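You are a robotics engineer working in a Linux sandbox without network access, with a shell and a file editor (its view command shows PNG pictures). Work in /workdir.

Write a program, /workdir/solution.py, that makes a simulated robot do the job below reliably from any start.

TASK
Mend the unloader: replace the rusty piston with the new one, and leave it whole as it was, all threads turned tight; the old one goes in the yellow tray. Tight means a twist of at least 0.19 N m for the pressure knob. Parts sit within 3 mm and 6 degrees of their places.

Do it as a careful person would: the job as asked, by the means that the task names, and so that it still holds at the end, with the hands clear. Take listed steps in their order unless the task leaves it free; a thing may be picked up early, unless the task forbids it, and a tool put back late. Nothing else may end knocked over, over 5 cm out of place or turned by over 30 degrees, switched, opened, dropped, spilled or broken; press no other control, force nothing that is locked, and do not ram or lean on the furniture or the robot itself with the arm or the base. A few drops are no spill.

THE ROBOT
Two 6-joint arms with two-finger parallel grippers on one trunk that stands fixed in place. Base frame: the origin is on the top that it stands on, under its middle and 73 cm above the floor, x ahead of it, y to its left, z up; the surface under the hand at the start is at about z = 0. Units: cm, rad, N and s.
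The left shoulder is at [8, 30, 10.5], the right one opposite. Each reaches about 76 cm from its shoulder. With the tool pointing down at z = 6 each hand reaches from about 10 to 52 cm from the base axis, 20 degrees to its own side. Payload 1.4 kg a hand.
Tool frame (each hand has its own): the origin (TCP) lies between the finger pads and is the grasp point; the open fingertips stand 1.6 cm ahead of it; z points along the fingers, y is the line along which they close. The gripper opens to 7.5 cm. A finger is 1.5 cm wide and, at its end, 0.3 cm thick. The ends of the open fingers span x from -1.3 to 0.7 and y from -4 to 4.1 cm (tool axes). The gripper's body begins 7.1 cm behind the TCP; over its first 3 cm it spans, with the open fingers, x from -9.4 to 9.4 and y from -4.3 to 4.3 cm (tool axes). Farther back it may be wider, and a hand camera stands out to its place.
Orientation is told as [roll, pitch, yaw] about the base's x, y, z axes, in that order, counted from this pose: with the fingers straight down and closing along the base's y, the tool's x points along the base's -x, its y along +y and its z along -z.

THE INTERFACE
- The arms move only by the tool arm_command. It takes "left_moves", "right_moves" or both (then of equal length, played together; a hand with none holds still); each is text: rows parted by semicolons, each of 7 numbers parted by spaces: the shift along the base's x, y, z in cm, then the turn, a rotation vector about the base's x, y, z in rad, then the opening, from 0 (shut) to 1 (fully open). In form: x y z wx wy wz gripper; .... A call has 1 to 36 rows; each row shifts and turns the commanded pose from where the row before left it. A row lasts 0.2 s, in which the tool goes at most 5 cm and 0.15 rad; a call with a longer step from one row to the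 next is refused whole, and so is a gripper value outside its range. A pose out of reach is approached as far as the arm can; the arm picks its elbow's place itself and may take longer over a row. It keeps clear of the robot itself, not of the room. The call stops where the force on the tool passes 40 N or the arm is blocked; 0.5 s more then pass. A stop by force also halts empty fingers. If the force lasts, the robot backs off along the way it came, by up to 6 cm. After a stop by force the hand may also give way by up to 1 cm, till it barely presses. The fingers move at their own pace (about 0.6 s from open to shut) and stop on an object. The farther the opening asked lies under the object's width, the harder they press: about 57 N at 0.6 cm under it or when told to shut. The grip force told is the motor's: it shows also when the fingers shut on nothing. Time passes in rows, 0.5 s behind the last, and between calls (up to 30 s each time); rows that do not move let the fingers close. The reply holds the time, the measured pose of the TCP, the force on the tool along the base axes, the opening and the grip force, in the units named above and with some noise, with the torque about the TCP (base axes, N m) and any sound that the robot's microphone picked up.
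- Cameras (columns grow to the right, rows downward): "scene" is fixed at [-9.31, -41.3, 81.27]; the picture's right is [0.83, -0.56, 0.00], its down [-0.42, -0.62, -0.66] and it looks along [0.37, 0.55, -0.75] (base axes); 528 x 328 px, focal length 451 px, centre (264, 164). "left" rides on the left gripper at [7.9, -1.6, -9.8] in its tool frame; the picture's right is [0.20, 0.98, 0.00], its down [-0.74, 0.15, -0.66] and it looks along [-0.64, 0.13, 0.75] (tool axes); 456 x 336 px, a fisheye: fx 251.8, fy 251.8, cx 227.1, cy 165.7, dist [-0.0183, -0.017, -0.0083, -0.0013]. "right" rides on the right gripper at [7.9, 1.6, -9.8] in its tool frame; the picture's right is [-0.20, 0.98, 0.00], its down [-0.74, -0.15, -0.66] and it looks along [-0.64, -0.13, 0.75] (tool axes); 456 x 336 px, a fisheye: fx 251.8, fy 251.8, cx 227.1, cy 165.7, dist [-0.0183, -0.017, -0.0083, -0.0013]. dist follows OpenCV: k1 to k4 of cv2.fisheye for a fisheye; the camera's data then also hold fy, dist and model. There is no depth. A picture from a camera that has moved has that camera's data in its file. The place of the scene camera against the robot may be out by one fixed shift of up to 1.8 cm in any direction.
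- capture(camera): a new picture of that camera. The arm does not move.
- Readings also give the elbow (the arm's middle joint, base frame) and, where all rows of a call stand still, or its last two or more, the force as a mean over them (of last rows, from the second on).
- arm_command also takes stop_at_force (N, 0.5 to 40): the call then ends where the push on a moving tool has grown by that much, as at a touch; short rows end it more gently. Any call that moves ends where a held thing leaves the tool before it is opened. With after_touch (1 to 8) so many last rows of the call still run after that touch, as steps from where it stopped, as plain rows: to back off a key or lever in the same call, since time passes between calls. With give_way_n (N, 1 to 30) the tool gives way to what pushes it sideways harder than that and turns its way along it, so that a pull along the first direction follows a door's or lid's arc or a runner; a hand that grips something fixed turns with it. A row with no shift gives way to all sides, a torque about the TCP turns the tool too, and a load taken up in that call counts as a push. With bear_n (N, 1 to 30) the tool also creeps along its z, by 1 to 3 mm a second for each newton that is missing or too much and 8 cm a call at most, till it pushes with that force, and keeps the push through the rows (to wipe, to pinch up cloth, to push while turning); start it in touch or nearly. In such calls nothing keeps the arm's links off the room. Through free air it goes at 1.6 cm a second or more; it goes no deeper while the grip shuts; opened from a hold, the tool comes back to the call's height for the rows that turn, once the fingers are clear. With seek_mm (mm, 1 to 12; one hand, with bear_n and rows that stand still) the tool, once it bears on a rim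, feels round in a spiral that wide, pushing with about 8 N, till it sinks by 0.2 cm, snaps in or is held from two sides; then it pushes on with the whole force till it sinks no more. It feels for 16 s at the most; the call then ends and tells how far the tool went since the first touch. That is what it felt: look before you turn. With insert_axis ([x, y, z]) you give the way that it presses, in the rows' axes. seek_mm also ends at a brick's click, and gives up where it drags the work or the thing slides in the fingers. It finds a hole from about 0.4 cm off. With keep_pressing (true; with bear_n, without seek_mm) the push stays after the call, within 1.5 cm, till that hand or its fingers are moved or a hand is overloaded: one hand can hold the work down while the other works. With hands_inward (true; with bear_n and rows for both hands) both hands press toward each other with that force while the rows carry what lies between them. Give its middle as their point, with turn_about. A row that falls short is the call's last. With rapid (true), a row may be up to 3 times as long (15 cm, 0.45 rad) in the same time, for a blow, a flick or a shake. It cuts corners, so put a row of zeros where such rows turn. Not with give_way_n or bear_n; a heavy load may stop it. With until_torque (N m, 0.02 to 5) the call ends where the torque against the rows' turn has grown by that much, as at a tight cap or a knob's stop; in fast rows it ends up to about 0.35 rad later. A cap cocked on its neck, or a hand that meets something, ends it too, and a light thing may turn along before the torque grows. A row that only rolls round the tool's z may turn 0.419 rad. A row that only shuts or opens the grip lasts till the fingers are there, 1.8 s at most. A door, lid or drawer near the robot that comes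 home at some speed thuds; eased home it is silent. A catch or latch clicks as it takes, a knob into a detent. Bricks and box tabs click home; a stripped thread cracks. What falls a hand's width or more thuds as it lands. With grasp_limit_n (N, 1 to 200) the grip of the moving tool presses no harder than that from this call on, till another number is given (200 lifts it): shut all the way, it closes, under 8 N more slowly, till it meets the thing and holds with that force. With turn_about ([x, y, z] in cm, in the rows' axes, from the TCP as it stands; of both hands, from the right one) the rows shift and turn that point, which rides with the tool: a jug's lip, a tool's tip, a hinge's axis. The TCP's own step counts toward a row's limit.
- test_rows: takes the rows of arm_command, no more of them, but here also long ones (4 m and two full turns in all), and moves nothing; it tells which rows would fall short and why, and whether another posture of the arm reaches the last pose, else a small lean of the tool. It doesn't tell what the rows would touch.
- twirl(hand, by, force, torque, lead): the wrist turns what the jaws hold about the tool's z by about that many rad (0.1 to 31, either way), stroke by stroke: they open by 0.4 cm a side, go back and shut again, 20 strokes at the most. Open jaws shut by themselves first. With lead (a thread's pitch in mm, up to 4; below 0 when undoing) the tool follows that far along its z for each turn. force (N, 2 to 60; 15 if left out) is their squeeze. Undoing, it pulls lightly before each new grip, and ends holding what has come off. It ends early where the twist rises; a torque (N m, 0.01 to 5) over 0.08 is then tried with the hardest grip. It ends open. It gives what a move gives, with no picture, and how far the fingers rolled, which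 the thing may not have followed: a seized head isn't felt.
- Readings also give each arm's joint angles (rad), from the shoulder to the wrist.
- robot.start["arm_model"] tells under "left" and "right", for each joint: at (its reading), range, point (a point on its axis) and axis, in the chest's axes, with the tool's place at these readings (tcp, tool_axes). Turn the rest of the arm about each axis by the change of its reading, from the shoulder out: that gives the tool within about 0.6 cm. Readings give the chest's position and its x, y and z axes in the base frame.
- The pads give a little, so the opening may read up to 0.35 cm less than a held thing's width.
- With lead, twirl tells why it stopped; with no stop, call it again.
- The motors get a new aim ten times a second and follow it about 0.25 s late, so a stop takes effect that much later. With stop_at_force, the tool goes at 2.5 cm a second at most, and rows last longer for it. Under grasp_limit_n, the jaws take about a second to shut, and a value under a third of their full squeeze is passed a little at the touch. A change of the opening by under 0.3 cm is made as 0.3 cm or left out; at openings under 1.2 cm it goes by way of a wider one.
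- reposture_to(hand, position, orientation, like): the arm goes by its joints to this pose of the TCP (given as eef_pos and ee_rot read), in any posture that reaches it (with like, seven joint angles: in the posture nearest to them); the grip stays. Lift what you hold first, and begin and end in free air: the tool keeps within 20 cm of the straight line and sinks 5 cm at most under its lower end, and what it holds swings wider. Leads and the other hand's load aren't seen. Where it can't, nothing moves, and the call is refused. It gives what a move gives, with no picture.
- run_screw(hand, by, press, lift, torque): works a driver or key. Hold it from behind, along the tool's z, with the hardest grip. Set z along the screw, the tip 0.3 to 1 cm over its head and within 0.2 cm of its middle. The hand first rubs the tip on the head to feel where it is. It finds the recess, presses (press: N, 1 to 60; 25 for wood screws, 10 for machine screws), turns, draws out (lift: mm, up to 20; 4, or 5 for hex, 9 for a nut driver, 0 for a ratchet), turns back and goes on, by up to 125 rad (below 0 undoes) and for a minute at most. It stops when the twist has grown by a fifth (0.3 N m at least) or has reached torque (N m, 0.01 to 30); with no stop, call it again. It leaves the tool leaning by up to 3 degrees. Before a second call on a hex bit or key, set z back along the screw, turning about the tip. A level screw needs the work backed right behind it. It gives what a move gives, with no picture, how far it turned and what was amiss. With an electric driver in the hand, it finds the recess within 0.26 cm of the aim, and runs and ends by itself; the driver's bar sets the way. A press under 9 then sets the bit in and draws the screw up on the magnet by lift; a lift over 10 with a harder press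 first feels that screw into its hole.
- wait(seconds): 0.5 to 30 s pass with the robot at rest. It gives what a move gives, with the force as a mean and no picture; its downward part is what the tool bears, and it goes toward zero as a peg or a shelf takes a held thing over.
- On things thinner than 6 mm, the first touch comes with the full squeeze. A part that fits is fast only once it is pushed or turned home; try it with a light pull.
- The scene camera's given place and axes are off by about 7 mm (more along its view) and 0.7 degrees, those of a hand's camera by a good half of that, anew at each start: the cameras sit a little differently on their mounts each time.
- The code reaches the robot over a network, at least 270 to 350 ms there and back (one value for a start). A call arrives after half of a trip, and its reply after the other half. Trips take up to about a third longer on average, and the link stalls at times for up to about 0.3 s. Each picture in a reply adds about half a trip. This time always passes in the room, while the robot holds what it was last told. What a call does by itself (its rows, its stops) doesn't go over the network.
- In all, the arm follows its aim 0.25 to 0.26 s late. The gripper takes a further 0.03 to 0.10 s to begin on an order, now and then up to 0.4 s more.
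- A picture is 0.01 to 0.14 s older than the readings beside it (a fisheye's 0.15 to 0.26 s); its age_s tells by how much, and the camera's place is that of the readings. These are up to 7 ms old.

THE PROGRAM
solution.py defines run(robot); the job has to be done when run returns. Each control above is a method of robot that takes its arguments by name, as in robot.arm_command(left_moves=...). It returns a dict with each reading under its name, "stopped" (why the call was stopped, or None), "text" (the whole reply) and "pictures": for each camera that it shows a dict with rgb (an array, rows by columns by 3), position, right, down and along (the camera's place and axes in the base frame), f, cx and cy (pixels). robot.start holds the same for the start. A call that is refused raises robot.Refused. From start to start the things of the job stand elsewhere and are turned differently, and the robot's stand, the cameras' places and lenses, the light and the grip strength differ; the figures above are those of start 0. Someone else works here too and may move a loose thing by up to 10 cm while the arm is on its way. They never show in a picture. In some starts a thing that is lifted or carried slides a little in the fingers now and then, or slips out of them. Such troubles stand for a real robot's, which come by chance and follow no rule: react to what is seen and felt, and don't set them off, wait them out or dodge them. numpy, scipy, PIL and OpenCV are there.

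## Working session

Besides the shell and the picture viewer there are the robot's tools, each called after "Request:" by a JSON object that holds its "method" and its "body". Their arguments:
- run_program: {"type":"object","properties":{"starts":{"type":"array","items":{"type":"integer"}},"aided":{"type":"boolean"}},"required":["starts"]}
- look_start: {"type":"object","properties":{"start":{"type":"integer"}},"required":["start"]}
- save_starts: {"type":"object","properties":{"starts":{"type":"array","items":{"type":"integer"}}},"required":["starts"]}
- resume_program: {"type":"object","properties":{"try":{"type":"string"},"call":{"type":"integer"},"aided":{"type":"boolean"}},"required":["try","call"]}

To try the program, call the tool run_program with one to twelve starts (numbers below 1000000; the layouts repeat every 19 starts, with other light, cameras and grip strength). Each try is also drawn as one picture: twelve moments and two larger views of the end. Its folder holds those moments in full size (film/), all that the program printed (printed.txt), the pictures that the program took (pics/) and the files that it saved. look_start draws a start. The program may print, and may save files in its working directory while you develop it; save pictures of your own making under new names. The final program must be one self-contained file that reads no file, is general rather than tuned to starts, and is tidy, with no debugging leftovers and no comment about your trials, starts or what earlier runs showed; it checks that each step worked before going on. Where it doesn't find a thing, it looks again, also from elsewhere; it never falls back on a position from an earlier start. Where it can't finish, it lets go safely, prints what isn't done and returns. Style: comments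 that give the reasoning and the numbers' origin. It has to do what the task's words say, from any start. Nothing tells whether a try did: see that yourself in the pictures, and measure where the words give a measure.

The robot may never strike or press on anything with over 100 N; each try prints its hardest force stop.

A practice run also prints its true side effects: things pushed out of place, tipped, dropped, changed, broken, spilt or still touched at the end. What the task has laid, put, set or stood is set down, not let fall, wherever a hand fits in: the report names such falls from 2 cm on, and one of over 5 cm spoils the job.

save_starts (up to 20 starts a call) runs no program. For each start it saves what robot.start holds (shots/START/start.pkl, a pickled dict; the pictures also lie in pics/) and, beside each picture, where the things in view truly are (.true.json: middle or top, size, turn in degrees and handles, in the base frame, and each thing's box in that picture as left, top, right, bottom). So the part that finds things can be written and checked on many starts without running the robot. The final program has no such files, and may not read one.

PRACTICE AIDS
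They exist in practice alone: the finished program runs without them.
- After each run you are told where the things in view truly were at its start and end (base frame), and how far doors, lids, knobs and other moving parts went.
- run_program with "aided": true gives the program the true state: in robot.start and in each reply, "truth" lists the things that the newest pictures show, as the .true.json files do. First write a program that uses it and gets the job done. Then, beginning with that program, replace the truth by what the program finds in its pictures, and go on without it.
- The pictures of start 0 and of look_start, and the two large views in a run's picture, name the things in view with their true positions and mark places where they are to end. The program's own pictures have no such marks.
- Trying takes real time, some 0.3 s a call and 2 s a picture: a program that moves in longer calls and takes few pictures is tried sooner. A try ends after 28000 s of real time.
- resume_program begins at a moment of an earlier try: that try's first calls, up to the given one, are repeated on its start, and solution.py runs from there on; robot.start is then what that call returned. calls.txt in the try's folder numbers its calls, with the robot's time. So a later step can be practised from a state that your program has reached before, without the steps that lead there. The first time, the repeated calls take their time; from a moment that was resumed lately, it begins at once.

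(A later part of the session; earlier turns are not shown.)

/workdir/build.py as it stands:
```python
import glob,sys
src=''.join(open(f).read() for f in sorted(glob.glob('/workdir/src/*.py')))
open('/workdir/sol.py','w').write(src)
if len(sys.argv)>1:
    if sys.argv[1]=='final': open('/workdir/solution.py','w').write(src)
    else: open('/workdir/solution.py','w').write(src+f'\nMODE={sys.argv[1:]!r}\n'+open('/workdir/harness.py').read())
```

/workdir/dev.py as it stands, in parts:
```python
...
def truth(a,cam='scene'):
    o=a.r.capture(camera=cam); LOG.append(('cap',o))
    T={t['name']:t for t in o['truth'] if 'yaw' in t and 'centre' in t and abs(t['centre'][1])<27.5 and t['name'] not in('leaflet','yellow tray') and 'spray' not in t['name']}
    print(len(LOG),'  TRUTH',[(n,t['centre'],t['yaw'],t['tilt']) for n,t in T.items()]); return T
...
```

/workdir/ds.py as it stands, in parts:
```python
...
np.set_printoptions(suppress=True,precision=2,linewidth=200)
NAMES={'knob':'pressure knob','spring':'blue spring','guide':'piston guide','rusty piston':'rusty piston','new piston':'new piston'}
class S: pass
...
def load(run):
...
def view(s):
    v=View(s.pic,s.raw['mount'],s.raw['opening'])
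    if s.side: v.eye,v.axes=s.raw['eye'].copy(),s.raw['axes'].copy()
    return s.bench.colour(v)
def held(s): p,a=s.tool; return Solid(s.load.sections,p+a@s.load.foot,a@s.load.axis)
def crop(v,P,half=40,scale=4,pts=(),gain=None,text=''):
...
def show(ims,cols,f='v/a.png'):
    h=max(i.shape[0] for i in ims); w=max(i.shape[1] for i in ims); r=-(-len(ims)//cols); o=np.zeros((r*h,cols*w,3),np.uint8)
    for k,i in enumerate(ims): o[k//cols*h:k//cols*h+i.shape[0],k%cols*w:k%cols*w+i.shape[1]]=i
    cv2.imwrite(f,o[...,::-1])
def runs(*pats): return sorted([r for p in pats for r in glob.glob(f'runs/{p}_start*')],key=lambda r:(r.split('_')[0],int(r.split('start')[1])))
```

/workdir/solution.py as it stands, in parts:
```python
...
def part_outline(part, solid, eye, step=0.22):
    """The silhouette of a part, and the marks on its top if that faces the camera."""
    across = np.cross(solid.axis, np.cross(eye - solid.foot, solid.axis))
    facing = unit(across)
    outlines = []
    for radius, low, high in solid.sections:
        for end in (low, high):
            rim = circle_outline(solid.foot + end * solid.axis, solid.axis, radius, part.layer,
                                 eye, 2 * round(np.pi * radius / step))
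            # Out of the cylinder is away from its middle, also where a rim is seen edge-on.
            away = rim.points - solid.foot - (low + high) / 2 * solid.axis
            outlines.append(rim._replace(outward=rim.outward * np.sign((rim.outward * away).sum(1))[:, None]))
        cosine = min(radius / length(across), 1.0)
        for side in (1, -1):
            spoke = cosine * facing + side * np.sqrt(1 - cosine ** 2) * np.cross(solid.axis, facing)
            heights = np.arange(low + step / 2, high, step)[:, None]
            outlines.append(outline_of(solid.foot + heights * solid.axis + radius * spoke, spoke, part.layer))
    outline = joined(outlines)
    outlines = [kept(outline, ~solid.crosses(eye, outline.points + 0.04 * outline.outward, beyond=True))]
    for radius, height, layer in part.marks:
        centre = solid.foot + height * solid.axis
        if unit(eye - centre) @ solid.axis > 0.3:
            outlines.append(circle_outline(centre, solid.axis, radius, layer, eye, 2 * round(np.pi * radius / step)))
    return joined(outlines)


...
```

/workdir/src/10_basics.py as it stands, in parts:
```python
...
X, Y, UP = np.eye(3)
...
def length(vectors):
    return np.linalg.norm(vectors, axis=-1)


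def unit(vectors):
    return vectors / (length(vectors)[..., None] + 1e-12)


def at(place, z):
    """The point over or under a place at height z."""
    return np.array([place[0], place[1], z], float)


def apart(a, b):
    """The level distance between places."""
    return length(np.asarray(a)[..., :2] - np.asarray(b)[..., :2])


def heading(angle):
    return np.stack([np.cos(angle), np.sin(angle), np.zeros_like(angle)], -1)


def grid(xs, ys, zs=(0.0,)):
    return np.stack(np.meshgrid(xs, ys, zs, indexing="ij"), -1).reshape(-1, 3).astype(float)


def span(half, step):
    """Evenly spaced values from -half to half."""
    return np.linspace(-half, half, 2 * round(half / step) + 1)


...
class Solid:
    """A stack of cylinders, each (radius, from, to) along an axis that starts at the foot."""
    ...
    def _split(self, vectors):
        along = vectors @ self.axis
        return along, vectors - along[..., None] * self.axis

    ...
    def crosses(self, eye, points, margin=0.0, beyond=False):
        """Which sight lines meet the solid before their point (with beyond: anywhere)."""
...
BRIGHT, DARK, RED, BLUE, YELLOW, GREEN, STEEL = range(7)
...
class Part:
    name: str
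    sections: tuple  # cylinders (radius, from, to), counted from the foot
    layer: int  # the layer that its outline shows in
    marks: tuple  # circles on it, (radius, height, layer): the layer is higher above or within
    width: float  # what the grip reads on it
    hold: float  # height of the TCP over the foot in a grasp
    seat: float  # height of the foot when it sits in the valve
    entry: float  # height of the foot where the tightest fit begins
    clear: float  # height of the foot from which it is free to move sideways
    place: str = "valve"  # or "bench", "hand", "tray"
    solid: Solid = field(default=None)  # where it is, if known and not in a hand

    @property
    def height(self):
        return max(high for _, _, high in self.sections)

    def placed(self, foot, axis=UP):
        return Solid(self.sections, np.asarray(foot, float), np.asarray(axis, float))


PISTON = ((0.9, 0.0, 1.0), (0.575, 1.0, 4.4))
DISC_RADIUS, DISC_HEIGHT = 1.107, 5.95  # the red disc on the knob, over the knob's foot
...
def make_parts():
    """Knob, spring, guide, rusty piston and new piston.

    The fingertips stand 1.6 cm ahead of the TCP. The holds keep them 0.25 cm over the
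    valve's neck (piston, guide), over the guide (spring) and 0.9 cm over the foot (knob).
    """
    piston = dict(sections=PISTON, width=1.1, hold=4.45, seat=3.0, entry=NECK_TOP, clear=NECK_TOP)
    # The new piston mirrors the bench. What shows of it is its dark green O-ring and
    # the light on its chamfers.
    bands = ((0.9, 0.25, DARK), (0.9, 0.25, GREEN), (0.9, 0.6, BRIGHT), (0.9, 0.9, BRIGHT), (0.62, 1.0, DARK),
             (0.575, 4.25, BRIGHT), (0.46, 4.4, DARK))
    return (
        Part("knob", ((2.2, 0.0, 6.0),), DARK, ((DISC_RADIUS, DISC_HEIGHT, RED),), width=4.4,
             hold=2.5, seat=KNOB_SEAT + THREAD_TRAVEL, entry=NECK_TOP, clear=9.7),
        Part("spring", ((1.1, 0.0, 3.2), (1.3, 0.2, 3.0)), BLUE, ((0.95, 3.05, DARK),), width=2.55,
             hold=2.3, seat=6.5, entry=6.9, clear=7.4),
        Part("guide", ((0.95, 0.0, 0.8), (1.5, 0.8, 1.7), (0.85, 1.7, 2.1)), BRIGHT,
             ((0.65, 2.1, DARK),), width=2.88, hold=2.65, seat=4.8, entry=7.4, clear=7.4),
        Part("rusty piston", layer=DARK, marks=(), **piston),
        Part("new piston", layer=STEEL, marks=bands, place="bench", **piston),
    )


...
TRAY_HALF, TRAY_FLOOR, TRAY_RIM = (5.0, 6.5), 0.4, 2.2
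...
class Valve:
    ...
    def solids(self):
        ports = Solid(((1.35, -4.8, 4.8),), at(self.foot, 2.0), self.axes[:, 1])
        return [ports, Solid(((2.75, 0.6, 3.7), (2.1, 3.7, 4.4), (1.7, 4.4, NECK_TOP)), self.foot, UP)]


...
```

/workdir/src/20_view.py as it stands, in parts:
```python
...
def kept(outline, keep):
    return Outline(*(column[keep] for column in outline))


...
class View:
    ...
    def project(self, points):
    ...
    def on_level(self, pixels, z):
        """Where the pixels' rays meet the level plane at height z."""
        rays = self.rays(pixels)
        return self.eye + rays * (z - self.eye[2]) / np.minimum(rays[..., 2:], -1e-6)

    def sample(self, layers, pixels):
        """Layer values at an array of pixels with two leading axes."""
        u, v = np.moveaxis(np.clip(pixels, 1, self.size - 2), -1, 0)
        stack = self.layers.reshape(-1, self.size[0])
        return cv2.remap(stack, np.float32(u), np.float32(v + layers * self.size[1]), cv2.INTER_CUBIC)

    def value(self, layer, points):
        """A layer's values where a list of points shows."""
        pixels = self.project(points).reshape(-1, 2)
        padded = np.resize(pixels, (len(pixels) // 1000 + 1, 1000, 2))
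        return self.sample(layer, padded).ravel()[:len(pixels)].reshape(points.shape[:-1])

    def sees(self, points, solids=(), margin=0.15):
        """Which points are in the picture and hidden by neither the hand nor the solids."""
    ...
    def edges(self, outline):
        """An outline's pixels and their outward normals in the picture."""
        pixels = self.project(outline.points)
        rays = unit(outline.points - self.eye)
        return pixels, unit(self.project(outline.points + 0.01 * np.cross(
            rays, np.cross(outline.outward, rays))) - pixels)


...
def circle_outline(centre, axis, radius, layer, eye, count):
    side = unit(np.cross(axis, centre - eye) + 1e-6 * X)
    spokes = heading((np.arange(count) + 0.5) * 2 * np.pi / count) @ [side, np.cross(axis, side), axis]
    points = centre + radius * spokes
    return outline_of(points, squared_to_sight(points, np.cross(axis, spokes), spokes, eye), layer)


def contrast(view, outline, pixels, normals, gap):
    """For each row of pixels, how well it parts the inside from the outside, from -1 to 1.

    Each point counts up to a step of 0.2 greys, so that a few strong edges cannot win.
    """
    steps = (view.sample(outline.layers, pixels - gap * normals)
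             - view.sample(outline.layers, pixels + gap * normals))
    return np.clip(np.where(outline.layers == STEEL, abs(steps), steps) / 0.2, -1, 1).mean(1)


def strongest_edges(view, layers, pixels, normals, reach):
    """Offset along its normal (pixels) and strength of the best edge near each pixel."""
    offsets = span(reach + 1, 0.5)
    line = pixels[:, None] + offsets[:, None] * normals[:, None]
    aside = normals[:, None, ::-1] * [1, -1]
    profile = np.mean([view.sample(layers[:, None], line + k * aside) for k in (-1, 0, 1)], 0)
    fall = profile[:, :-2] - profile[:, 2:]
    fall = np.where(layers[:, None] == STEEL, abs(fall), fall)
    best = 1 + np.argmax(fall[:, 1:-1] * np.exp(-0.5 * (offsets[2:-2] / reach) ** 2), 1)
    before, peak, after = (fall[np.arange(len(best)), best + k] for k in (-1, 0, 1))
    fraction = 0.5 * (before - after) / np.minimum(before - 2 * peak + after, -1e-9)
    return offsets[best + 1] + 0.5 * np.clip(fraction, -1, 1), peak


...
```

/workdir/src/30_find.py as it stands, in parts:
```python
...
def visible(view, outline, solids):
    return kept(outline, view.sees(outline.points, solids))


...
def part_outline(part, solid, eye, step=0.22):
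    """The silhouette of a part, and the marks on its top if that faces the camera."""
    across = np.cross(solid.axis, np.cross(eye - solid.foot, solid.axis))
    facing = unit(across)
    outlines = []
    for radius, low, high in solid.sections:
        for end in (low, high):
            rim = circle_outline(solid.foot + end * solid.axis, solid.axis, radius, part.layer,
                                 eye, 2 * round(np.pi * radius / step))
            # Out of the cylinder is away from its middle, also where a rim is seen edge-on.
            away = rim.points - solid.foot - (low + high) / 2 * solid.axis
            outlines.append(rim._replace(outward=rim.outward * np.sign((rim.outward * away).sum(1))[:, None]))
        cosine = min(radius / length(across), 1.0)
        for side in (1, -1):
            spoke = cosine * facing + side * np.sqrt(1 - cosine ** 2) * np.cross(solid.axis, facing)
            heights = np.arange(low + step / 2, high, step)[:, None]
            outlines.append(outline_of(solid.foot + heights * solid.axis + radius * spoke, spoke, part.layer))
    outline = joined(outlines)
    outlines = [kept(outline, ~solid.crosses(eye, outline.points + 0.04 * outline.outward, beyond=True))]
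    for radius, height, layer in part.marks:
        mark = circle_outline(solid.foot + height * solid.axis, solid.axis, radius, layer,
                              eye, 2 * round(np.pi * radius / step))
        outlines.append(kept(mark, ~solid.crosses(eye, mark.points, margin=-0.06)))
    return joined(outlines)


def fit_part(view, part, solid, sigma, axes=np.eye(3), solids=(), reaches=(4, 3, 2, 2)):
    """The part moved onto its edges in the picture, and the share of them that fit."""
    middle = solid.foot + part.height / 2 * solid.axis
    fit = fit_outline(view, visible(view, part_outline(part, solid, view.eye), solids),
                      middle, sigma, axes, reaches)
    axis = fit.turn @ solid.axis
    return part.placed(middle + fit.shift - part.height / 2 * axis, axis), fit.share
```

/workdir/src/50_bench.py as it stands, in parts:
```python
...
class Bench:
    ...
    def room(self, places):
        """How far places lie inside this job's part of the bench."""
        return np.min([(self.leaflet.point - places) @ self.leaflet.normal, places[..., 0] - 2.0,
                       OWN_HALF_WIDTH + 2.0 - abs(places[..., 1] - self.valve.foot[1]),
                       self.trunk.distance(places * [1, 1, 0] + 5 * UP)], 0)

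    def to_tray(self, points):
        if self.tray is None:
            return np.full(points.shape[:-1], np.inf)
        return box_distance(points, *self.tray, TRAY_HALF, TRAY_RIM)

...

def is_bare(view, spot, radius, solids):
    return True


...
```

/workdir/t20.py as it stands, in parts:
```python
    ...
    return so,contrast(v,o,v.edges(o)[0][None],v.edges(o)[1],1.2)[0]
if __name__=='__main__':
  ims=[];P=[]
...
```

View /workdir/v/a.png

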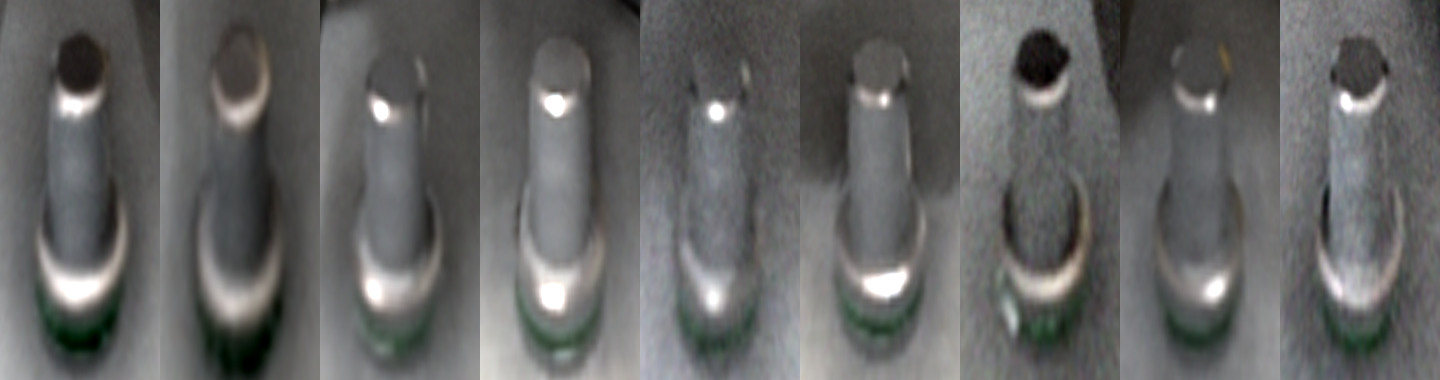

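```bash
cd /workdir && cat > t21.py <<'E'
from ds import *
import sys,dataclasses
KEY={'new piston':'new','guide':'guide','spring':'spring','knob':'knob','rusty piston':'rusty'}
def samples(name,rs):
    out=[]
    for r in rs:
        for s in load(r):
            if name not in s.truth or not s.side or KEY[name] not in s.step: continue
            p=s.parts[name]; c,tilt,_=s.truth[name]
            if tilt>1: continue
            if p.place=='hand' and apart(c,s.bench.valve.foot)<1 and c[2]-p.height/2>p.clear: out.append((s,'hover',c))
            elif p.place in('bench','tray'): out.append((s,'bench',c))
    return out
def score(v,p,so,shifts=None,step=.15,gap=1.0):
    o=visible(v,part_outline(p,so,v.eye,step),())
    n=v.edges(o)[1]; px=v.project(o.points+(np.zeros((1,3)) if shifts is None else shifts)[:,None])
    st=v.sample(o.layers,px-gap*n)-v.sample(o.layers,px+gap*n); st=np.where(o.layers==STEEL,abs(st),st)
    return np.tanh(st/.3).mean(1)
def plane(v,c):
    ray=unit(c-v.eye); a=unit(np.cross(ray,UP)); return np.array([a,np.cross(a,ray),ray])
def make(name,x):
    p=[q for q in make_parts() if q.name==name][0]
    if name=='new piston':
        p.sections=((x[0],0.,x[1]),(x[2],x[1],x[3]))
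        p.marks=((x[0],x[4],DARK),(x[0],x[5],GREEN),(x[0],x[6],BRIGHT),(x[0],x[7],BRIGHT),(x[8],x[1],DARK),(x[2],x[9],BRIGHT),(x[10],4.4,DARK))
    if name=='rusty piston': p.sections=((x[0],x[4],x[1]),(x[2],x[1],x[3]))
    if name=='spring': p.sections=((x[0],0.,3.2),(x[1],x[2],x[3])); p.marks=((x[4],x[5],DARK),)
    if name=='guide': p.sections=((.95,0.,.8),(x[0],x[1],x[2]),(.85,1.7,2.1)); p.marks=((x[3],x[4],DARK),(x[0],x[5],BRIGHT))
    if name=='knob': p.sections=((x[0],x[1],x[2]),(x[3],0,6.)); p.marks=((x[4],x[5],RED),)
    return p
X0={'new piston':[.9,1.,.575,4.35,.25,.25,.6,.9,.62,4.25,.46],'rusty piston':[.9,1,.575,4.4,0.],'spring':[1.1,1.3,.2,3.,.95,3.05],'guide':[1.5,.8,1.7,.65,2.1,1.62],'knob':[2.2,0,5.8,1.9,1.107,5.95]}
if __name__=='__main__':
    name=sys.argv[1]; x=np.array(X0[name]); D=samples(name,runs('020','021')); 
    H=[d for d in D if d[1]=='hover']; B=[d for d in D if d[1]=='bench']; D=H[::max(1,len(H)//20)]+B[::max(1,len(B)//14)]
    V=[view(s) for s,_,_ in D]; h={'new piston':2.2,'rusty piston':2.2,'spring':1.6,'guide':1.05,'knob':3.}[name]
    F=[c-h*UP for _,_,c in D]; hov=np.array([k=='hover' for _,k,_ in D]); A=[plane(v,d[2]) if d[1]=='hover' else np.eye(3) for v,d in zip(V,D)]
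    sh=np.zeros((len(D),3))
    for it in range(4):
        p=make(name,x)
        for i,v in enumerate(V):
            for r,st in (((.3 if hov[i] else 1.,.06),) if it==0 else ())+((.1,.02),):
                g=sh[i]+grid(span(r,st),span(r,st)); sh[i]=g[np.argmax(score(v,p,p.placed(F[i]),g@A[i]))]
        tot=lambda x:np.mean([score(v,p,p.placed(F[i]+sh[i]@A[i]))[0] for p in [make(name,x)] for i,v in enumerate(V)])
        print(name,len(D),hov.sum(),'x',x,'score',round(tot(x),3),'hover shift mean',sh[hov].mean(0),'sd',sh[hov].std(0),flush=True)
        if it==3: break
        sh[hov,1]-=sh[hov,1].mean()
        for k in range(len(x)):
            c=[x+np.eye(len(x))[k]*d for d in np.array([-3,-1.5,0,1.5,3])*(.04 if it==0 else .02)]; x=max(c,key=tot)
E
(python t21.py 'new piston'; python t21.py knob) > v/o1.txt & (python t21.py spring; python t21.py guide; python t21.py 'rusty piston') > v/o2.txt; wait; cat v/o1.txt v/o2.txt
```

```text
new piston 48 24 x [0.9  1.   0.57 4.35 0.25 0.25 0.6  0.9  0.62 4.25 0.46] score 0.211 hover shift mean [ 0.02 -0.    0.  ] sd [0.06 0.03 0.  ]
new piston 48 24 x [0.9  1.12 0.64 4.41 0.31 0.25 0.72 1.02 0.62 4.19 0.46] score 0.247 hover shift mean [ 0.02 -0.01  0.  ] sd [0.05 0.03 0.  ]
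new piston 48 24 x [0.9  1.09 0.64 4.38 0.34 0.28 0.78 1.08 0.56 4.19 0.49] score 0.259 hover shift mean [ 0.01 -0.02  0.  ] sd [0.04 0.03 0.  ]
new piston 48 24 x [0.9  1.09 0.64 4.38 0.34 0.25 0.78 1.11 0.56 4.19 0.49] score 0.26 hover shift mean [ 0.01 -0.02  0.  ] sd [0.04 0.03 0.  ]
knob 48 29 x [2.2  0.   5.8  1.9  1.11 5.95] score 0.478 hover shift mean [-0.   -0.08  0.  ] sd [0.06 0.05 0.  ]
knob 48 29 x [ 2.2  -0.12  5.8   1.84  1.11  5.95] score 0.485 hover shift mean [-0.   -0.06  0.  ] sd [0.06 0.05 0.  ]
knob 48 29 x [ 2.23 -0.12  5.74  1.81  1.14  5.95] score 0.486 hover shift mean [ 0.   -0.03  0.  ] sd [0.06 0.05 0.  ]
knob 48 29 x [ 2.23 -0.18  5.71  1.81  1.14  5.95] score 0.486 hover shift mean [ 0.   -0.02  0.  ] sd [0.06 0.05 0.  ]
spring 55 36 x [1.1  1.3  0.2  3.   0.95 3.05] score 0.418 hover shift mean [ 0.01 -0.08  0.  ] sd [0.03 0.04 0.  ]
spring 55 36 x [1.22 1.3  0.2  2.88 0.83 2.93] score 0.451 hover shift mean [ 0.01 -0.03  0.  ] sd [0.03 0.04 0.  ]
spring 55 36 x [1.22 1.3  0.17 2.82 0.77 2.87] score 0.45 hover shift mean [ 0.01 -0.02  0.  ] sd [0.04 0.04 0.  ]
spring 55 36 x [1.22 1.3  0.17 2.82 0.71 2.81] score 0.45 hover shift mean [ 0.01 -0.02  0.  ] sd [0.03 0.04 0.  ]
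guide 43 23 x [1.5  0.8  1.7  0.65 2.1  1.62] score 0.522 hover shift mean [0.03 0.05 0.  ] sd [0.08 0.2  0.  ]
guide 43 23 x [1.44 0.86 1.82 0.65 2.1  1.56] score 0.589 hover shift mean [ 0.03 -0.    0.  ] sd [0.07 0.19 0.  ]
guide 43 23 x [1.44 0.86 1.85 0.62 2.13 1.56] score 0.593 hover shift mean [ 0.02 -0.    0.  ] sd [0.07 0.19 0.  ]
guide 43 23 x [1.44 0.86 1.85 0.62 2.13 1.59] score 0.595 hover shift mean [ 0.02 -0.01  0.  ] sd [0.07 0.19 0.  ]
rusty piston 26 13 x [0.9  1.   0.57 4.4  0.  ] score 0.465 hover shift mean [-0.05 -0.21  0.  ] sd [0.12 0.23 0.  ]
rusty piston 26 13 x [ 0.96  0.94  0.57  4.34 -0.12] score 0.47 hover shift mean [-0.03 -0.09  0.  ] sd [0.11 0.23 0.  ]
rusty piston 26 13 x [ 0.96  0.97  0.6   4.28 -0.18] score 0.479 hover shift mean [-0.03 -0.08  0.  ] sd [0.11 0.23 0.  ]
rusty piston 26 13 x [ 0.96  0.91  0.6   4.22 -0.21] score 0.484 hover shift mean [-0.03 -0.07  0.  ] sd [0.11 0.24 0.  ]
```

```bash
cd /workdir && python - <<'E'
s=open('src/10_basics.py').read()
s=s.replace("PISTON = ((0.9, 0.0, 1.0), (0.575, 1.0, 4.4))","PISTON = ((0.9, 0.0, 1.1), (0.6, 1.1, 4.4))")
s=s.replace('''((0.9, 0.25, DARK), (0.9, 0.25, GREEN), (0.9, 0.6, BRIGHT), (0.9, 0.9, BRIGHT), (0.62, 1.0, DARK),
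             (0.575, 4.25, BRIGHT), (0.46, 4.4, DARK))''','''((0.9, 0.27, GREEN), (0.9, 0.34, DARK), (0.9, 0.78, BRIGHT), (0.9, 1.1, BRIGHT),
             (0.6, 1.15, DARK), (0.6, 4.22, BRIGHT), (0.49, 4.4, DARK))''')
s=s.replace('''((1.1, 0.0, 3.2), (1.3, 0.2, 3.0)), BLUE, ((0.95, 3.05, DARK),)''','''((0.9, 0.0, 3.2), (1.2, 0.0, 2.9), (1.3, 0.2, 2.85)), BLUE, ((0.85, 3.0, DARK),)''')
s=s.replace('''((0.95, 0.0, 0.8), (1.5, 0.8, 1.7), (0.85, 1.7, 2.1)), BRIGHT,
             ((0.65, 2.1, DARK),)''','''((0.95, 0.0, 0.85), (1.45, 0.85, 1.8), (0.85, 1.8, 2.1)), BRIGHT,
             ((0.62, 2.1, DARK), (1.45, 1.58, BRIGHT))''')
s=s.replace('''((2.2, 0.0, 6.0),), DARK''','''((2.23, 0.0, 5.75), (1.8, 5.75, 6.0)), DARK''')
open('src/10_basics.py','w').write(s)
s=open('src/30_find.py').read()
s=s.replace("mark.points, margin=-0.06)","mark.points, margin=-0.12)")
open('src/30_find.py','w').write(s)
E
python build.py; cat > t22.py <<'E'
from t21 import *
for name in sys.argv[1:]:
    D=[d for d in samples(name,runs('020','021')) if d[1]=='hover']; E=[];ims=[]
    for s,_,c in D:
        v=view(s); p=[q for q in make_parts() if q.name==name][0]; so=p.placed(c-p.height/2*UP); A=plane(v,c)
        f,sh=fit_part(v,p,so,[.3,.3,1.,.003,.003,.003],A.T,reaches=(3,2,2,1.5))
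        g,_=fit_part(v,p,so,[.3,.3,1.,.3,.003,.003],A.T,reaches=(3,2,2,1.5))
        E.append([*(A@(f.foot-so.foot)),sh,np.degrees(g.axis@np.cross(A[0],UP))])
        if abs(E[-1][1])>.15: print('  ',s.run,s.n,s.step,np.array(E[-1]),c)
    E=np.array(E); print(name,len(E),'median',np.median(E,0),'sd',1.48*np.median(abs(E-np.median(E,0)),0),'max',abs(E-np.median(E,0)).max(0))
E
python t22.py 'new piston' guide spring knob
```

```text
new piston 24 median [-0.01 -0.04  0.35  0.5  -1.06] sd [0.04 0.03 0.14 0.04 1.12] max [0.09 0.06 0.74 0.09 3.99]
   runs/020_start0 199 insert left guide [-0.06 -0.15  0.    0.68 -1.46] [29.12  1.64  9.  ]
   runs/020_start1 188 insert left guide [ 0.02 -0.17 -0.02  0.66 -1.96] [35.52  1.1   9.1 ]
   runs/021_start13 217 insert right guide [ 0.   -0.16 -0.07  0.54 -1.64] [29.  -2.7  9.1]
   runs/021_start13 229 insert right guide [ 0.01 -0.16 -0.03  0.51 -0.98] [29.  -2.7  9.5]
   runs/021_start13 232 insert right guide [ 0.04 -0.18 -0.06  0.55 -1.18] [28.8 -2.7  9. ]
guide 45 median [ 0.01 -0.1  -0.06  0.57 -1.83] sd [0.04 0.04 0.07 0.1  0.7 ] max [0.09 0.08 0.49 0.21 1.89]
spring 36 median [ 0.   -0.03  0.09  0.66  3.5 ] sd [0.03 0.05 0.18 0.06 1.2 ] max [0.11 0.1  0.6  0.2  5.64]
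   runs/021_start2 67 take left knob [ 0.01 -0.15 -0.1   0.68  0.16] [32.09  4.74 13.4 ]
knob 29 median [-0.01 -0.07 -0.03  0.66 -0.03] sd [0.04 0.05 0.06 0.05 0.29] max [0.1  0.11 0.13 0.13 1.4 ]
```

```bash
cd /workdir && cat > t23.py <<'E'
from t21 import *
for name in sys.argv[1:]:
    D=samples(name,runs('020','021')); G={}; p=[q for q in make_parts() if q.name==name][0]; SH=[]
    ends={round(e,2) for r,*es in p.sections for e in es}|{round(m[1],2) for m in p.marks}
    print(name,D[0][0].truth[name][2].get('size'))
    for s,kind,c in D:
        v=view(s); so=p.placed(c-p.height/2*UP); A=plane(v,c)
        if kind=='bench':
            g=grid(span(1,.06),span(1,.06)); so=p.placed(so.foot+g[np.argmax(score(v,p,so,g))])
        f,sh=fit_part(v,p,so,[.3,.3,.01,.003,.003,.003],A.T,reaches=(3,2,2,1.5))
        if kind=='hover': SH.append(A@(f.foot-so.foot))
        o=visible(v,part_outline(p,f,v.eye,.1),()); px,n=v.edges(o); off,st=strongest_edges(v,o.layers,px,n,2)
        z,rad=f._split(o.points-f.foot); r=length(rad)
        dr=((v.project(o.points+.01*unit(rad))-px)*n).sum(1)/.01; dz=((v.project(o.points+.01*UP)-px)*n).sum(1)/.01
        for k in range(len(z)):
            zz=round(z[k],2); key=(round(r[k],2),zz if abs(z[k]-zz)<1e-4 and zz in ends else -1,int(o.layers[k]))
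            G.setdefault(key,[]).append((dr[k],dz[k],off[k],st[k],kind=='hover'))
    print('  hover shift',np.median(SH,0))
    for key in sorted(G):
        a=np.array(G[key]); w=np.clip((a[:,3]-.015)/.055,0,1); 
        if len(a)<40: continue
        x=np.zeros(2)
        for _ in range(5):
            ww=w/(1+((a[:,2]-a[:,:2]@x)/.7)**2); J=a[:,:2]; x=np.linalg.solve(J.T@(J*ww[:,None])+np.eye(2)*ww.sum()*4,J.T@(ww*a[:,2]))
        hv=a[:,4]>0
        print('  ',*key,'n',len(a)//len(D),'dr,dz',x,'strength bench %.3f hover %.3f'%(np.median(a[~hv,3]) if (~hv).any() else 0,np.median(a[hv,3]) if hv.any() else 0),'sd px %.2f'%np.sqrt((w*(a[:,2]-a[:,:2]@x)**2).sum()/w.sum()))
E
python t23.py 'new piston' guide spring knob
```

```text
new piston [1.8, 1.8, 4.4]
  hover shift [-0.01 -0.02  0.  ]
   0.49 4.4 1 n 22 dr,dz [-0.01 -0.08] strength bench 0.060 hover 0.169 sd px 0.70
   0.6 -1 6 n 22 dr,dz [-0.02 -0.  ] strength bench 0.049 hover 0.062 sd px 1.02
   0.6 1.15 1 n 24 dr,dz [0.05 0.  ] strength bench 0.075 hover 0.095 sd px 1.35
   0.6 4.22 0 n 26 dr,dz [-0.   -0.02] strength bench 0.050 hover 0.068 sd px 0.89
   0.6 4.4 6 n 15 dr,dz [-0.06 -0.11] strength bench 0.057 hover 0.170 sd px 0.86
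   0.9 -1 6 n 21 dr,dz [-0.02  0.  ] strength bench 0.070 hover 0.096 sd px 1.05
   0.9 -0.0 6 n 31 dr,dz [-0.01 -0.03] strength bench 0.075 hover 0.112 sd px 0.85
   0.9 0.27 5 n 35 dr,dz [-0.01  0.05] strength bench 0.011 hover 0.016 sd px 0.47
   0.9 0.34 1 n 35 dr,dz [0.01 0.04] strength bench 0.057 hover 0.053 sd px 1.11
   0.9 0.78 0 n 39 dr,dz [-0.05  0.03] strength bench 0.080 hover 0.093 sd px 1.31
   0.9 1.1 0 n 38 dr,dz [-0.01  0.06] strength bench 0.076 hover 0.099 sd px 0.99
   0.9 1.1 6 n 16 dr,dz [-0.01 -0.03] strength bench 0.069 hover 0.109 sd px 1.09
guide [3.0, 3.0, 2.1]
  hover shift [ 0.01 -0.11 -0.  ]
   0.62 2.1 1 n 38 dr,dz [-0.01 -0.  ] strength bench 0.361 hover 0.190 sd px 0.47
   0.95 0.0 0 n 3 dr,dz [ 0.03 -0.  ] strength bench 0.150 hover 0.269 sd px 0.35
   1.45 -1 0 n 10 dr,dz [0.01 0.  ] strength bench 0.298 hover 0.200 sd px 0.57
   1.45 0.85 0 n 40 dr,dz [0.01 0.  ] strength bench 0.153 hover 0.238 sd px 0.80
   1.45 1.58 0 n 77 dr,dz [0.02 0.07] strength bench 0.276 hover 0.070 sd px 1.07
   1.45 1.8 0 n 45 dr,dz [ 0.01 -0.08] strength bench 0.262 hover 0.004 sd px 0.77
spring [2.6, 2.6, 3.2]
  hover shift [ 0.   -0.02  0.  ]
   0.85 3.0 1 n 48 dr,dz [ 0.07 -0.05] strength bench 0.108 hover 0.058 sd px 0.65
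   0.9 3.2 3 n 3 dr,dz [0.02 0.01] strength bench 0.043 hover 0.039 sd px 0.88
   1.2 -0.0 3 n 21 dr,dz [0.01 0.02] strength bench 0.077 hover 0.119 sd px 0.43
   1.2 2.9 3 n 8 dr,dz [0.02 0.01] strength bench 0.065 hover 0.039 sd px 0.76
   1.3 -1 3 n 26 dr,dz [-0.03 -0.  ] strength bench 0.089 hover 0.104 sd px 0.43
   1.3 0.2 3 n 36 dr,dz [-0.02 -0.02] strength bench 0.077 hover 0.118 sd px 0.44
   1.3 2.85 3 n 39 dr,dz [-0.03 -0.  ] strength bench 0.104 hover 0.044 sd px 0.58
knob [4.5, 4.5, 6.0]
  hover shift [-0.01 -0.07 -0.  ]
   1.11 5.95 2 n 58 dr,dz [0.   0.01] strength bench 0.180 hover 0.151 sd px 0.44
   2.23 -1 1 n 91 dr,dz [0.01 0.  ] strength bench 0.088 hover 0.050 sd px 0.75
   2.23 0.0 1 n 63 dr,dz [0.01 0.01] strength bench 0.133 hover 0.108 sd px 0.58
   2.23 5.75 1 n 50 dr,dz [ 0.   -0.04] strength bench 0.121 hover 0.035 sd px 0.87
```

```bash
cd /workdir && python - <<'E'
s=open('src/10_basics.py').read()
s=s.replace("PISTON = ((0.9, 0.0, 1.1), (0.6, 1.1, 4.4))","PISTON = ((0.89, 0.0, 1.15), (0.57, 1.15, 4.3))")
s=s.replace('''((0.9, 0.27, GREEN), (0.9, 0.34, DARK), (0.9, 0.78, BRIGHT), (0.9, 1.1, BRIGHT),
             (0.6, 1.15, DARK), (0.6, 4.22, BRIGHT), (0.49, 4.4, DARK))''','''((0.89, 0.3, GREEN), (0.89, 0.36, DARK), (0.89, 0.82, BRIGHT), (0.89, 1.14, BRIGHT),
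             (0.63, 1.15, DARK), (0.58, 4.17, BRIGHT), (0.48, 4.3, DARK))''')
s=s.replace('''((0.9, 0.0, 3.2), (1.2, 0.0, 2.9), (1.3, 0.2, 2.85)), BLUE, ((0.85, 3.0, DARK),)''','''((1.21, 0.0, 2.95), (1.27, 0.17, 2.83)), BLUE, ((0.92, 2.95, DARK),)''')
s=s.replace('''((0.95, 0.0, 0.85), (1.45, 0.85, 1.8), (0.85, 1.8, 2.1)), BRIGHT,
             ((0.62, 2.1, DARK), (1.45, 1.58, BRIGHT))''','''((0.95, 0.0, 0.7), (1.46, 0.7, 1.57), (0.85, 1.57, 1.95)), BRIGHT,
             ((0.61, 1.95, DARK), (1.46, 1.48, BRIGHT))''')
s=s.replace('''((2.23, 0.0, 5.75), (1.8, 5.75, 6.0)), DARK''','''((2.24, 0.0, 5.7), (1.8, 5.7, DISC_HEIGHT)), DARK''')
open('src/10_basics.py','w').write(s)
s=open('src/30_find.py').read()
s=s.replace('''        mark = circle_outline(solid.foot + height * solid.axis, solid.axis, radius, layer,
                              eye, 2 * round(np.pi * radius / step))
        outlines.append(kept(mark, ~solid.crosses(eye, mark.points, margin=-0.12)))
''','''        centre = solid.foot + height * solid.axis
        mark = circle_outline(centre, solid.axis, radius, layer, eye, 2 * round(np.pi * radius / step))
        proud = mark.points + 0.02 * (unit(mark.points - centre) + solid.axis)
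        outlines.append(kept(mark, ~solid.crosses(eye, proud)))
''')
open('src/30_find.py','w').write(s)
E
python build.py; python t22.py 'new piston' guide spring knob; python t23.py 'new piston'
```

```text
new piston 24 median [ 0.   -0.06  0.02  0.58 -0.86] sd [0.05 0.03 0.1  0.05 1.24] max [0.1  0.07 0.25 0.13 2.31]
guide 45 median [ 0.   -0.06 -0.1   0.71  0.29] sd [0.04 0.04 0.06 0.13 0.96] max [0.09 0.08 0.21 0.23 1.9 ]
   runs/020_start0 228 insert left spring [-0.07 -0.16  0.2   0.76  5.79] [29.12  1.64  9.5 ]
   runs/021_start3 86 take left spring [-0.01 -0.16  0.2   0.83  0.46] [34.    2.87 10.  ]
   runs/021_start9 212 insert left spring [-0.06 -0.16  0.12  0.9  -0.15] [26.95  6.47  9.6 ]
   runs/021_start9 213 insert left spring [-0.06 -0.16  0.12  0.83 -0.42] [26.95  6.47  9.6 ]
   runs/021_start14 216 insert left spring [-0.03 -0.17  0.04  0.82  2.66] [35.3  13.81  9.9 ]
spring 37 median [ 0.   -0.09  0.11  0.79  1.66] sd [0.04 0.05 0.1  0.09 1.48] max [0.13 0.08 1.02 0.39 4.13]
   runs/021_start2 67 take left knob [ 0.02 -0.17 -0.08  0.66  0.21] [32.09  4.74 13.4 ]
   runs/021_start9 67 take left knob [-0.07 -0.16  0.05  0.69 -0.05] [27.05  6.57 13.3 ]
knob 29 median [-0.   -0.08  0.01  0.66  0.09] sd [0.04 0.05 0.07 0.04 0.33] max [0.1  0.1  0.12 0.19 1.62]
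new piston [1.8, 1.8, 4.4]
  hover shift [-0.   -0.05  0.  ]
   0.48 4.3 1 n 22 dr,dz [-0.  0.] strength bench 0.064 hover 0.179 sd px 0.63
   0.57 -1 6 n 20 dr,dz [ 0. -0.] strength bench 0.049 hover 0.093 sd px 1.17
   0.57 4.3 6 n 14 dr,dz [-0.04 -0.06] strength bench 0.071 hover 0.231 sd px 0.74
   0.58 4.17 0 n 15 dr,dz [0.01 0.  ] strength bench 0.080 hover 0.105 sd px 0.67
   0.63 1.15 1 n 23 dr,dz [0.08 0.07] strength bench 0.086 hover 0.105 sd px 1.38
   0.89 -1 6 n 21 dr,dz [-0.02  0.  ] strength bench 0.071 hover 0.096 sd px 1.06
   0.89 -0.0 6 n 31 dr,dz [-0.01 -0.03] strength bench 0.076 hover 0.115 sd px 0.88
   0.89 0.3 5 n 30 dr,dz [-0.    0.05] strength bench 0.014 hover 0.020 sd px 0.45
   0.89 0.36 1 n 30 dr,dz [0.02 0.05] strength bench 0.063 hover 0.052 sd px 0.93
   0.89 0.82 0 n 29 dr,dz [-0.05  0.1 ] strength bench 0.104 hover 0.105 sd px 1.25
   0.89 1.14 0 n 36 dr,dz [0.   0.03] strength bench 0.081 hover 0.098 sd px 0.93
   0.89 1.15 6 n 17 dr,dz [-0.01 -0.04] strength bench 0.068 hover 0.110 sd px 1.12
```

```bash
cd /workdir && python - <<'E'
s=open('src/20_view.py').read()
a=s.index("def contrast("); b=s.index("def strongest_edges")
s=s[:a]+'''def contrast(view, outline, pixels, normals, gap, free=None):
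    """For each row of pixels, how well it parts the inside from the outside, from -1 to 1.

    Each point counts up to a step of 0.2 greys, so that a few strong edges cannot win.
    With a mask, only free pixels count; a row may lose a third of its points unpunished.
    """
    steps = (view.sample(outline.layers, pixels - gap * normals)
             - view.sample(outline.layers, pixels + gap * normals))
    steps = np.clip(np.where(outline.layers == STEEL, abs(steps), steps) / 0.2, -1, 1)
    if free is None:
        return steps.mean(1)
    counts = cv2.remap(free, np.float32(pixels), None, cv2.INTER_NEAREST)
    return (steps * counts).sum(1) / np.maximum(counts.sum(1), 0.67 * steps.shape[1])


'''+s[b:]
open('src/20_view.py','w').write(s)

s=open('src/10_basics.py').read()
s=s.replace('''    width: float  # what the grip reads on it
''','''    sure: float  # the contrast from which an outline counts as the part
    tilts: tuple  # the angles from upright at which it can lie after a fall
    width: float  # what the grip reads on it
''')
s=s.replace("piston = dict(sections=PISTON, width=1.1,","piston = dict(sections=PISTON, tilts=(1.66,), width=1.1,")
s=s.replace("((DISC_RADIUS, DISC_HEIGHT, RED),), width=4.4,","((DISC_RADIUS, DISC_HEIGHT, RED),), sure=0.5, tilts=(np.pi / 2, np.pi), width=4.4,")
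s=s.replace("((0.92, 2.95, DARK),), width=2.55,","((0.92, 2.95, DARK),), sure=0.5, tilts=(np.pi / 2,), width=2.55,")
s=s.replace("(1.46, 1.48, BRIGHT)), width=2.88,","(1.46, 1.48, BRIGHT)), sure=0.5, tilts=(0.93, np.pi / 2, np.pi), width=2.88,")
s=s.replace("layer=DARK, marks=(),","layer=DARK, marks=(), sure=0.5,").replace("layer=STEEL, marks=bands,","layer=STEEL, marks=bands, sure=0.2,")
open('src/10_basics.py','w').write(s)

s=open('src/50_bench.py').read()
a=s.index("def is_bare(")
s=s[:a]+'''def free_pixels(view, bench, part, solids):
    """A mask of the pixels that show the bench or the tray's floor, and no other known thing."""
    pixels = grid(*(np.arange(1.0, size, 3.0) for size in view.size))[:, :2]
    places = view.on_level(pixels, 0.0)
    free = view.sees(places, bench.solids(without=part) + solids, margin=0.3) & (bench.room(places) > -2.0)
    free = free.reshape(len(range(1, view.size[0], 3)), -1).T
    return cv2.resize(np.float32(free), None, fx=3, fy=3, interpolation=cv2.INTER_NEAREST)


def resting(part, tilt, yaw, place):
    """The part as it stands or lies at a place, with its middle over it."""
    axis = np.cos(tilt) * UP + np.sin(tilt) * heading(yaw)
    solid = part.placed(at(place - part.height / 2 * axis, 0.0), axis)
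    lowest = min(end * axis[2] - radius * np.sin(tilt) for radius, *ends in part.sections for end in ends)
    solid.foot[2] = place[2] - lowest
    return solid


def matches(view, part, bench, near, radius, attitudes, free):
    """For each tile of the bench round a place: the best contrast of the part's outline, and its Solid."""
    tiles = at(near, 0.0) + grid(*[3.0 * span(np.ceil(radius / 3.0 - 0.5), 1.0)] * 2)
    tiles = tiles[(apart(tiles, near) < radius + 1.0) & (bench.room(tiles) > -1.0)]
    tiles[:, 2] = np.where(bench.to_tray(tiles) < 0, TRAY_FLOOR, 0.0)
    found = []
    for tile in tiles:
        pixel = length(tile - view.eye) / view.focal[0]  # its width in cm there
        if pixel > 0.16 or not view.sees(tile + grid([-1, 1], [-1, 1], [0.0, part.height])).any():
            continue
        shifts = grid(*[span(1.5, 1.8 * pixel)] * 2)
        best = -1.0, None
        for tilt, yaw in attitudes:
            solid = resting(part, tilt, yaw, tile)
            outline = part_outline(part, solid, view.eye, step=0.3)
            pixels, normals = view.edges(outline)
            # Within a tile each point moves in the picture along a nearly straight line.
            slopes = np.array([view.project(outline.points + way / 2) - view.project(outline.points - way / 2)
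                               for way in (X, Y)])
            scores = contrast(view, outline, pixels + np.tensordot(shifts[:, :2], slopes, 1), normals, 1.3, free)
            if scores.max() > best[0]:
                best = scores.max(), part.placed(solid.foot + shifts[np.argmax(scores)], solid.axis)
        found.append(best)
    return sorted(found, key=lambda match: -match[0])


def find_part(view, part, bench, near, radius, fallen=False, solids=()):
    """The part on the bench near a place, upright or (with fallen) anyhow: its contrast and Solid."""
    attitudes = [(0.0, 0.0)]
    if fallen:
        attitudes += [(tilt, yaw) for tilt in part.tilts
                      for yaw in (np.arange(0.0, 2 * np.pi, np.pi / 14) if tilt < 3 else [0.0])]
    free = free_pixels(view, bench, part, list(solids))
    best = 0.0, None
    for _, solid in matches(view, part, bench, near, radius, attitudes, free)[:4]:
        yaw_doubt = 0.15 if abs(solid.axis[2]) < 0.99 else 1e-3
        solid, _ = fit_part(view, part, solid, [0.3, 0.3, 0.15, 1e-3, 1e-3, yaw_doubt], reaches=(3, 2, 2))
        outline = part_outline(part, solid, view.eye)
        pixels, normals = view.edges(outline)
        score = contrast(view, outline, pixels[None], normals, 1.3, free)[0]
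        if score > best[0]:
            best = score, solid
    return best


def find_load(view, part, solid, tool_axes):
    return solid
'''
open('src/50_bench.py','w').write(s)
E
python build.py; cat > t24.py <<'E'
from ds import *
import sys,time,pickle
HH={'new piston':2.2,'rusty piston':2.2,'spring':1.6,'guide':1.05,'knob':3.}
name=sys.argv[1]; R=[]; t0=time.time()
for r in runs(*sys.argv[2].split(',')):
    D=[s for s in load(r) if s.side and s.parts[name].place in('bench','tray')]
    D=[s for s in D if s.step!='survey'][::int(sys.argv[3])]
    for s in D:
        v=view(s); p=s.parts[name]; ex=[held(s)] if s.load else []
        free=free_pixels(v,s.bench,p,ex); M=matches(v,p,s.bench,v.eye,40,[(0,0)],free)
        c=s.truth[name][0] if name in s.truth else p.solid.foot
        true=[m for m in M if apart(m[1].foot,c)<1.2]; false=[m for m in M if apart(m[1].foot,c)>2.5]
        o=part_outline(p,p.placed(at(c,0)),v.eye); vis=cv2.remap(free,np.float32(v.project(o.points))[None],None,0).mean()
        R.append((r,s.n,length(c-v.eye),vis,true[0][0] if true else 0,false[0][0] if false else 0,false[0][1].foot if false else None))
pickle.dump(R,open(f'v/r_{name[:3]}.pkl','wb'))
A=np.array([x[2:6] for x in R]); print(name,len(R),'s/view',round((time.time()-t0)/len(R),2))
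for lo,hi in((0,19),(19,24),(24,30),(30,40)):
    k=(A[:,0]>lo)&(A[:,0]<hi)&(A[:,1]>.8)
    if k.any(): print('  dist',lo,hi,k.sum(),'true pct0/10/50',np.percentile(A[k,2],[0,10,50]))
print('  false pct50/90/100',np.percentile(A[:,3],[50,90,100]))
E
(python t24.py 'new piston' 021 2; python t24.py knob 021 4;  python t24.py 'rusty piston' 021 4) > v/o1.txt 2>&1 & (python t24.py spring 021 3; python t24.py guide 021 2) > v/o2.txt 2>&1; wait; cat v/o1.txt v/o2.txt
```

```text
/workdir/sol.py:577: RuntimeWarning: divide by zero encountered in scalar divide
  cosine = min(radius / length(across), 1.0)
new piston 131 s/view 0.47
  dist 0 19 10 true pct0/10/50 [0.28 0.32 0.38]
  dist 19 24 14 true pct0/10/50 [0.36 0.38 0.51]
  dist 24 30 18 true pct0/10/50 [0.43 0.48 0.55]
  dist 30 40 2 true pct0/10/50 [0.56 0.56 0.57]
  false pct50/90/100 [0.36 0.42 0.49]
/workdir/sol.py:577: RuntimeWarning: divide by zero encountered in scalar divide
  cosine = min(radius / length(across), 1.0)
knob 127 s/view 0.34
  dist 0 19 17 true pct0/10/50 [0.69 0.75 0.85]
  dist 19 24 25 true pct0/10/50 [0.91 0.98 1.  ]
  dist 24 30 3 true pct0/10/50 [1. 1. 1.]
  false pct50/90/100 [0.29 0.45 0.57]
/workdir/sol.py:577: RuntimeWarning: divide by zero encountered in scalar divide
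  cosine = min(radius / length(across), 1.0)
rusty piston 92 s/view 0.22
  dist 0 19 14 true pct0/10/50 [0.76 0.78 0.9 ]
  dist 19 24 4 true pct0/10/50 [0.94 0.95 0.97]
  dist 24 30 8 true pct0/10/50 [0.86 0.86 0.94]
  dist 30 40 2 true pct0/10/50 [0.99 0.99 0.99]
  false pct50/90/100 [0.5  0.65 0.87]
/workdir/sol.py:577: RuntimeWarning: divide by zero encountered in scalar divide
  cosine = min(radius / length(across), 1.0)
spring 117 s/view 0.31
  dist 0 19 27 true pct0/10/50 [0.49 0.71 0.92]
  dist 19 24 13 true pct0/10/50 [0.8  0.84 0.88]
  dist 24 30 10 true pct0/10/50 [0.76 0.77 0.86]
  false pct50/90/100 [0.34 0.43 0.56]
/workdir/sol.py:577: RuntimeWarning: divide by zero encountered in scalar divide
  cosine = min(radius / length(across), 1.0)
guide 96 s/view 0.35
  dist 0 19 23 true pct0/10/50 [0.76 0.81 0.97]
  dist 19 24 15 true pct0/10/50 [0.92 0.93 0.96]
  dist 24 30 14 true pct0/10/50 [0.89 0.9  0.93]
  false pct50/90/100 [0.38 0.47 0.65]
```

```bash
cd /workdir && cat > t25.py <<'E'
from ds import *
import sys,pickle
ims=[]
for name,k in (('new piston',16),('rusty piston',4),('guide',4),('spring',4),('knob',4)):
    R=sorted(pickle.load(open(f'v/r_{name[:3]}.pkl','rb')),key=lambda x:-x[5])[:k*3:3]
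    for r,n,d,vis,t,f,pos in R:
        s=[s for s in load(r) if s.n==n][0]; v=view(s); p=s.parts[name]
        ims.append(crop(v,pos+p.height/2*UP,44,2,pts=[part_outline(p,p.placed(pos),v.eye).points],gain=100/np.median(v.rgb),text=f'{name[:3]} {f:.2f}'))
show(ims,8)
E
python t25.py
```

```text
(no output)
```

View /workdir/v/a.png

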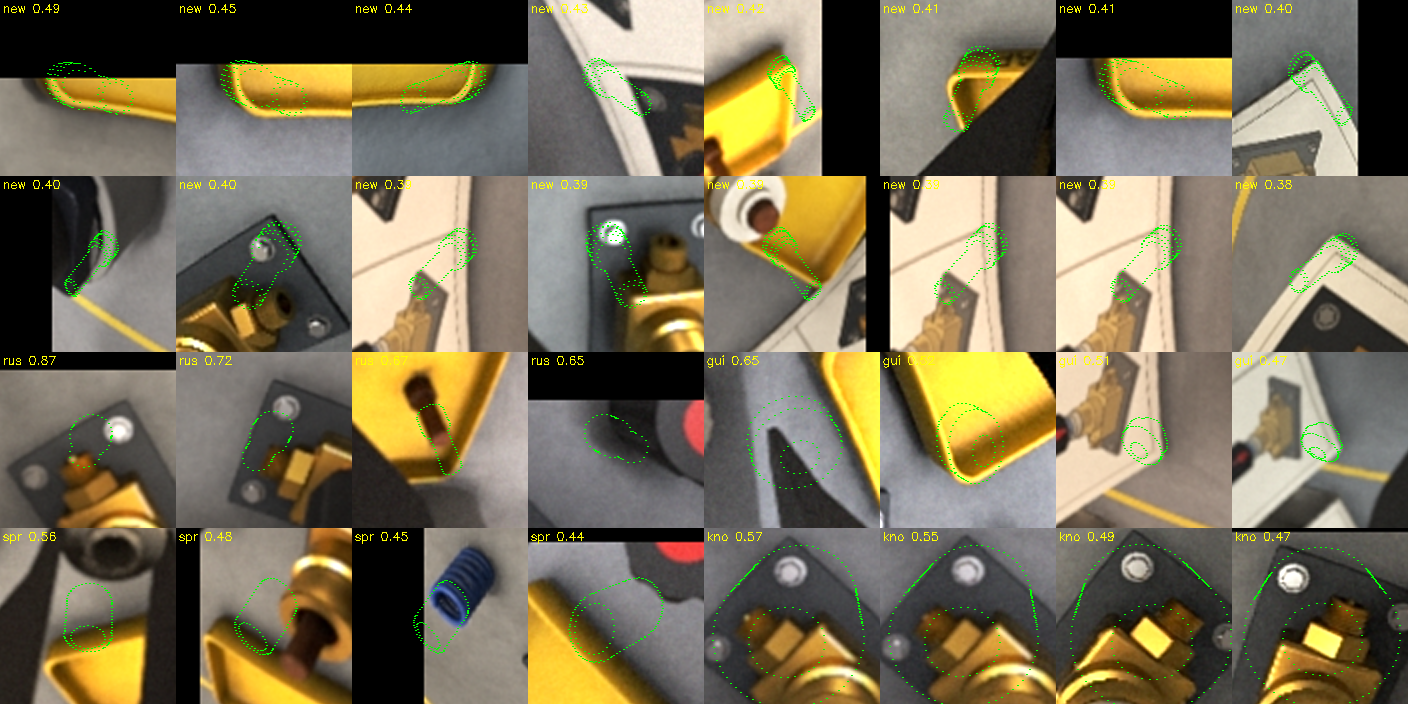

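```bash
cd /workdir && cat > t26.py <<'E'
from t21 import *
for name in KEY:
    T=[]
    for s,kind,c in samples(name,runs('020','021')):
        if kind!='bench': continue
        v=view(s); p=[q for q in make_parts() if q.name==name][0]; so=p.placed(at(c,0.4 if s.parts[name].place=='tray' else 0))
        if not v.sees(so.foot+grid([-2,2],[-2,2],[0,p.height]),s.bench.solids(s.parts[name])+([held(s)] if s.load else [])).all(): continue
        g=grid(span(1,.08),span(1,.08)); so=p.placed(so.foot+g[np.argmax(score(v,p,so,g))])
        o=part_outline(p,so,v.eye); z=(o.points-so.foot)@so.axis; pts=o.points+.4*(so.foot+z[:,None]*so.axis-o.points)
        b=v.value(BRIGHT,pts).mean(); T.append([b]+[v.value(l,pts).mean()/b for l in (RED,BLUE)])
    print(name,len(T)); print(np.percentile(T,[0,5,50,95,100],axis=0).T)
E
python t26.py 2>&1 | tr '\n' ' ' | sed 's/\] *\] /]]\n/g; s/  */ /g'
```

```text
new piston 7 [[ 0.36 0.37 0.48 0.72 0.77] [-0.12 -0.09 -0. 0.05 0.06] [-0.06 -0.06 0.03 0.15 0.18]]
guide 31 [[ 0.53 0.59 1.07 1.63 1.71] [ 0.02 0.04 0.1 0.19 0.2 ] [-0.22 -0.21 -0.13 -0.05 -0.02]]
spring 22 [[ 0.2 0.21 0.34 0.44 0.45] [-0.7 -0.69 -0.64 -0.59 -0.59] [ 0.78 0.78 0.86 0.93 0.94]]
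knob 25 [[ 0.17 0.18 0.26 0.45 0.45] [ 0.63 0.64 0.76 0.93 0.98] [-0.56 -0.53 -0.39 -0.32 -0.31]]
rusty piston 1 [[ 0.18 0.18 0.18 0.18 0.18] [ 0.92 0.92 0.92 0.92 0.92] [-0.8 -0.8 -0.8 -0.8 -0.8 ]]
```

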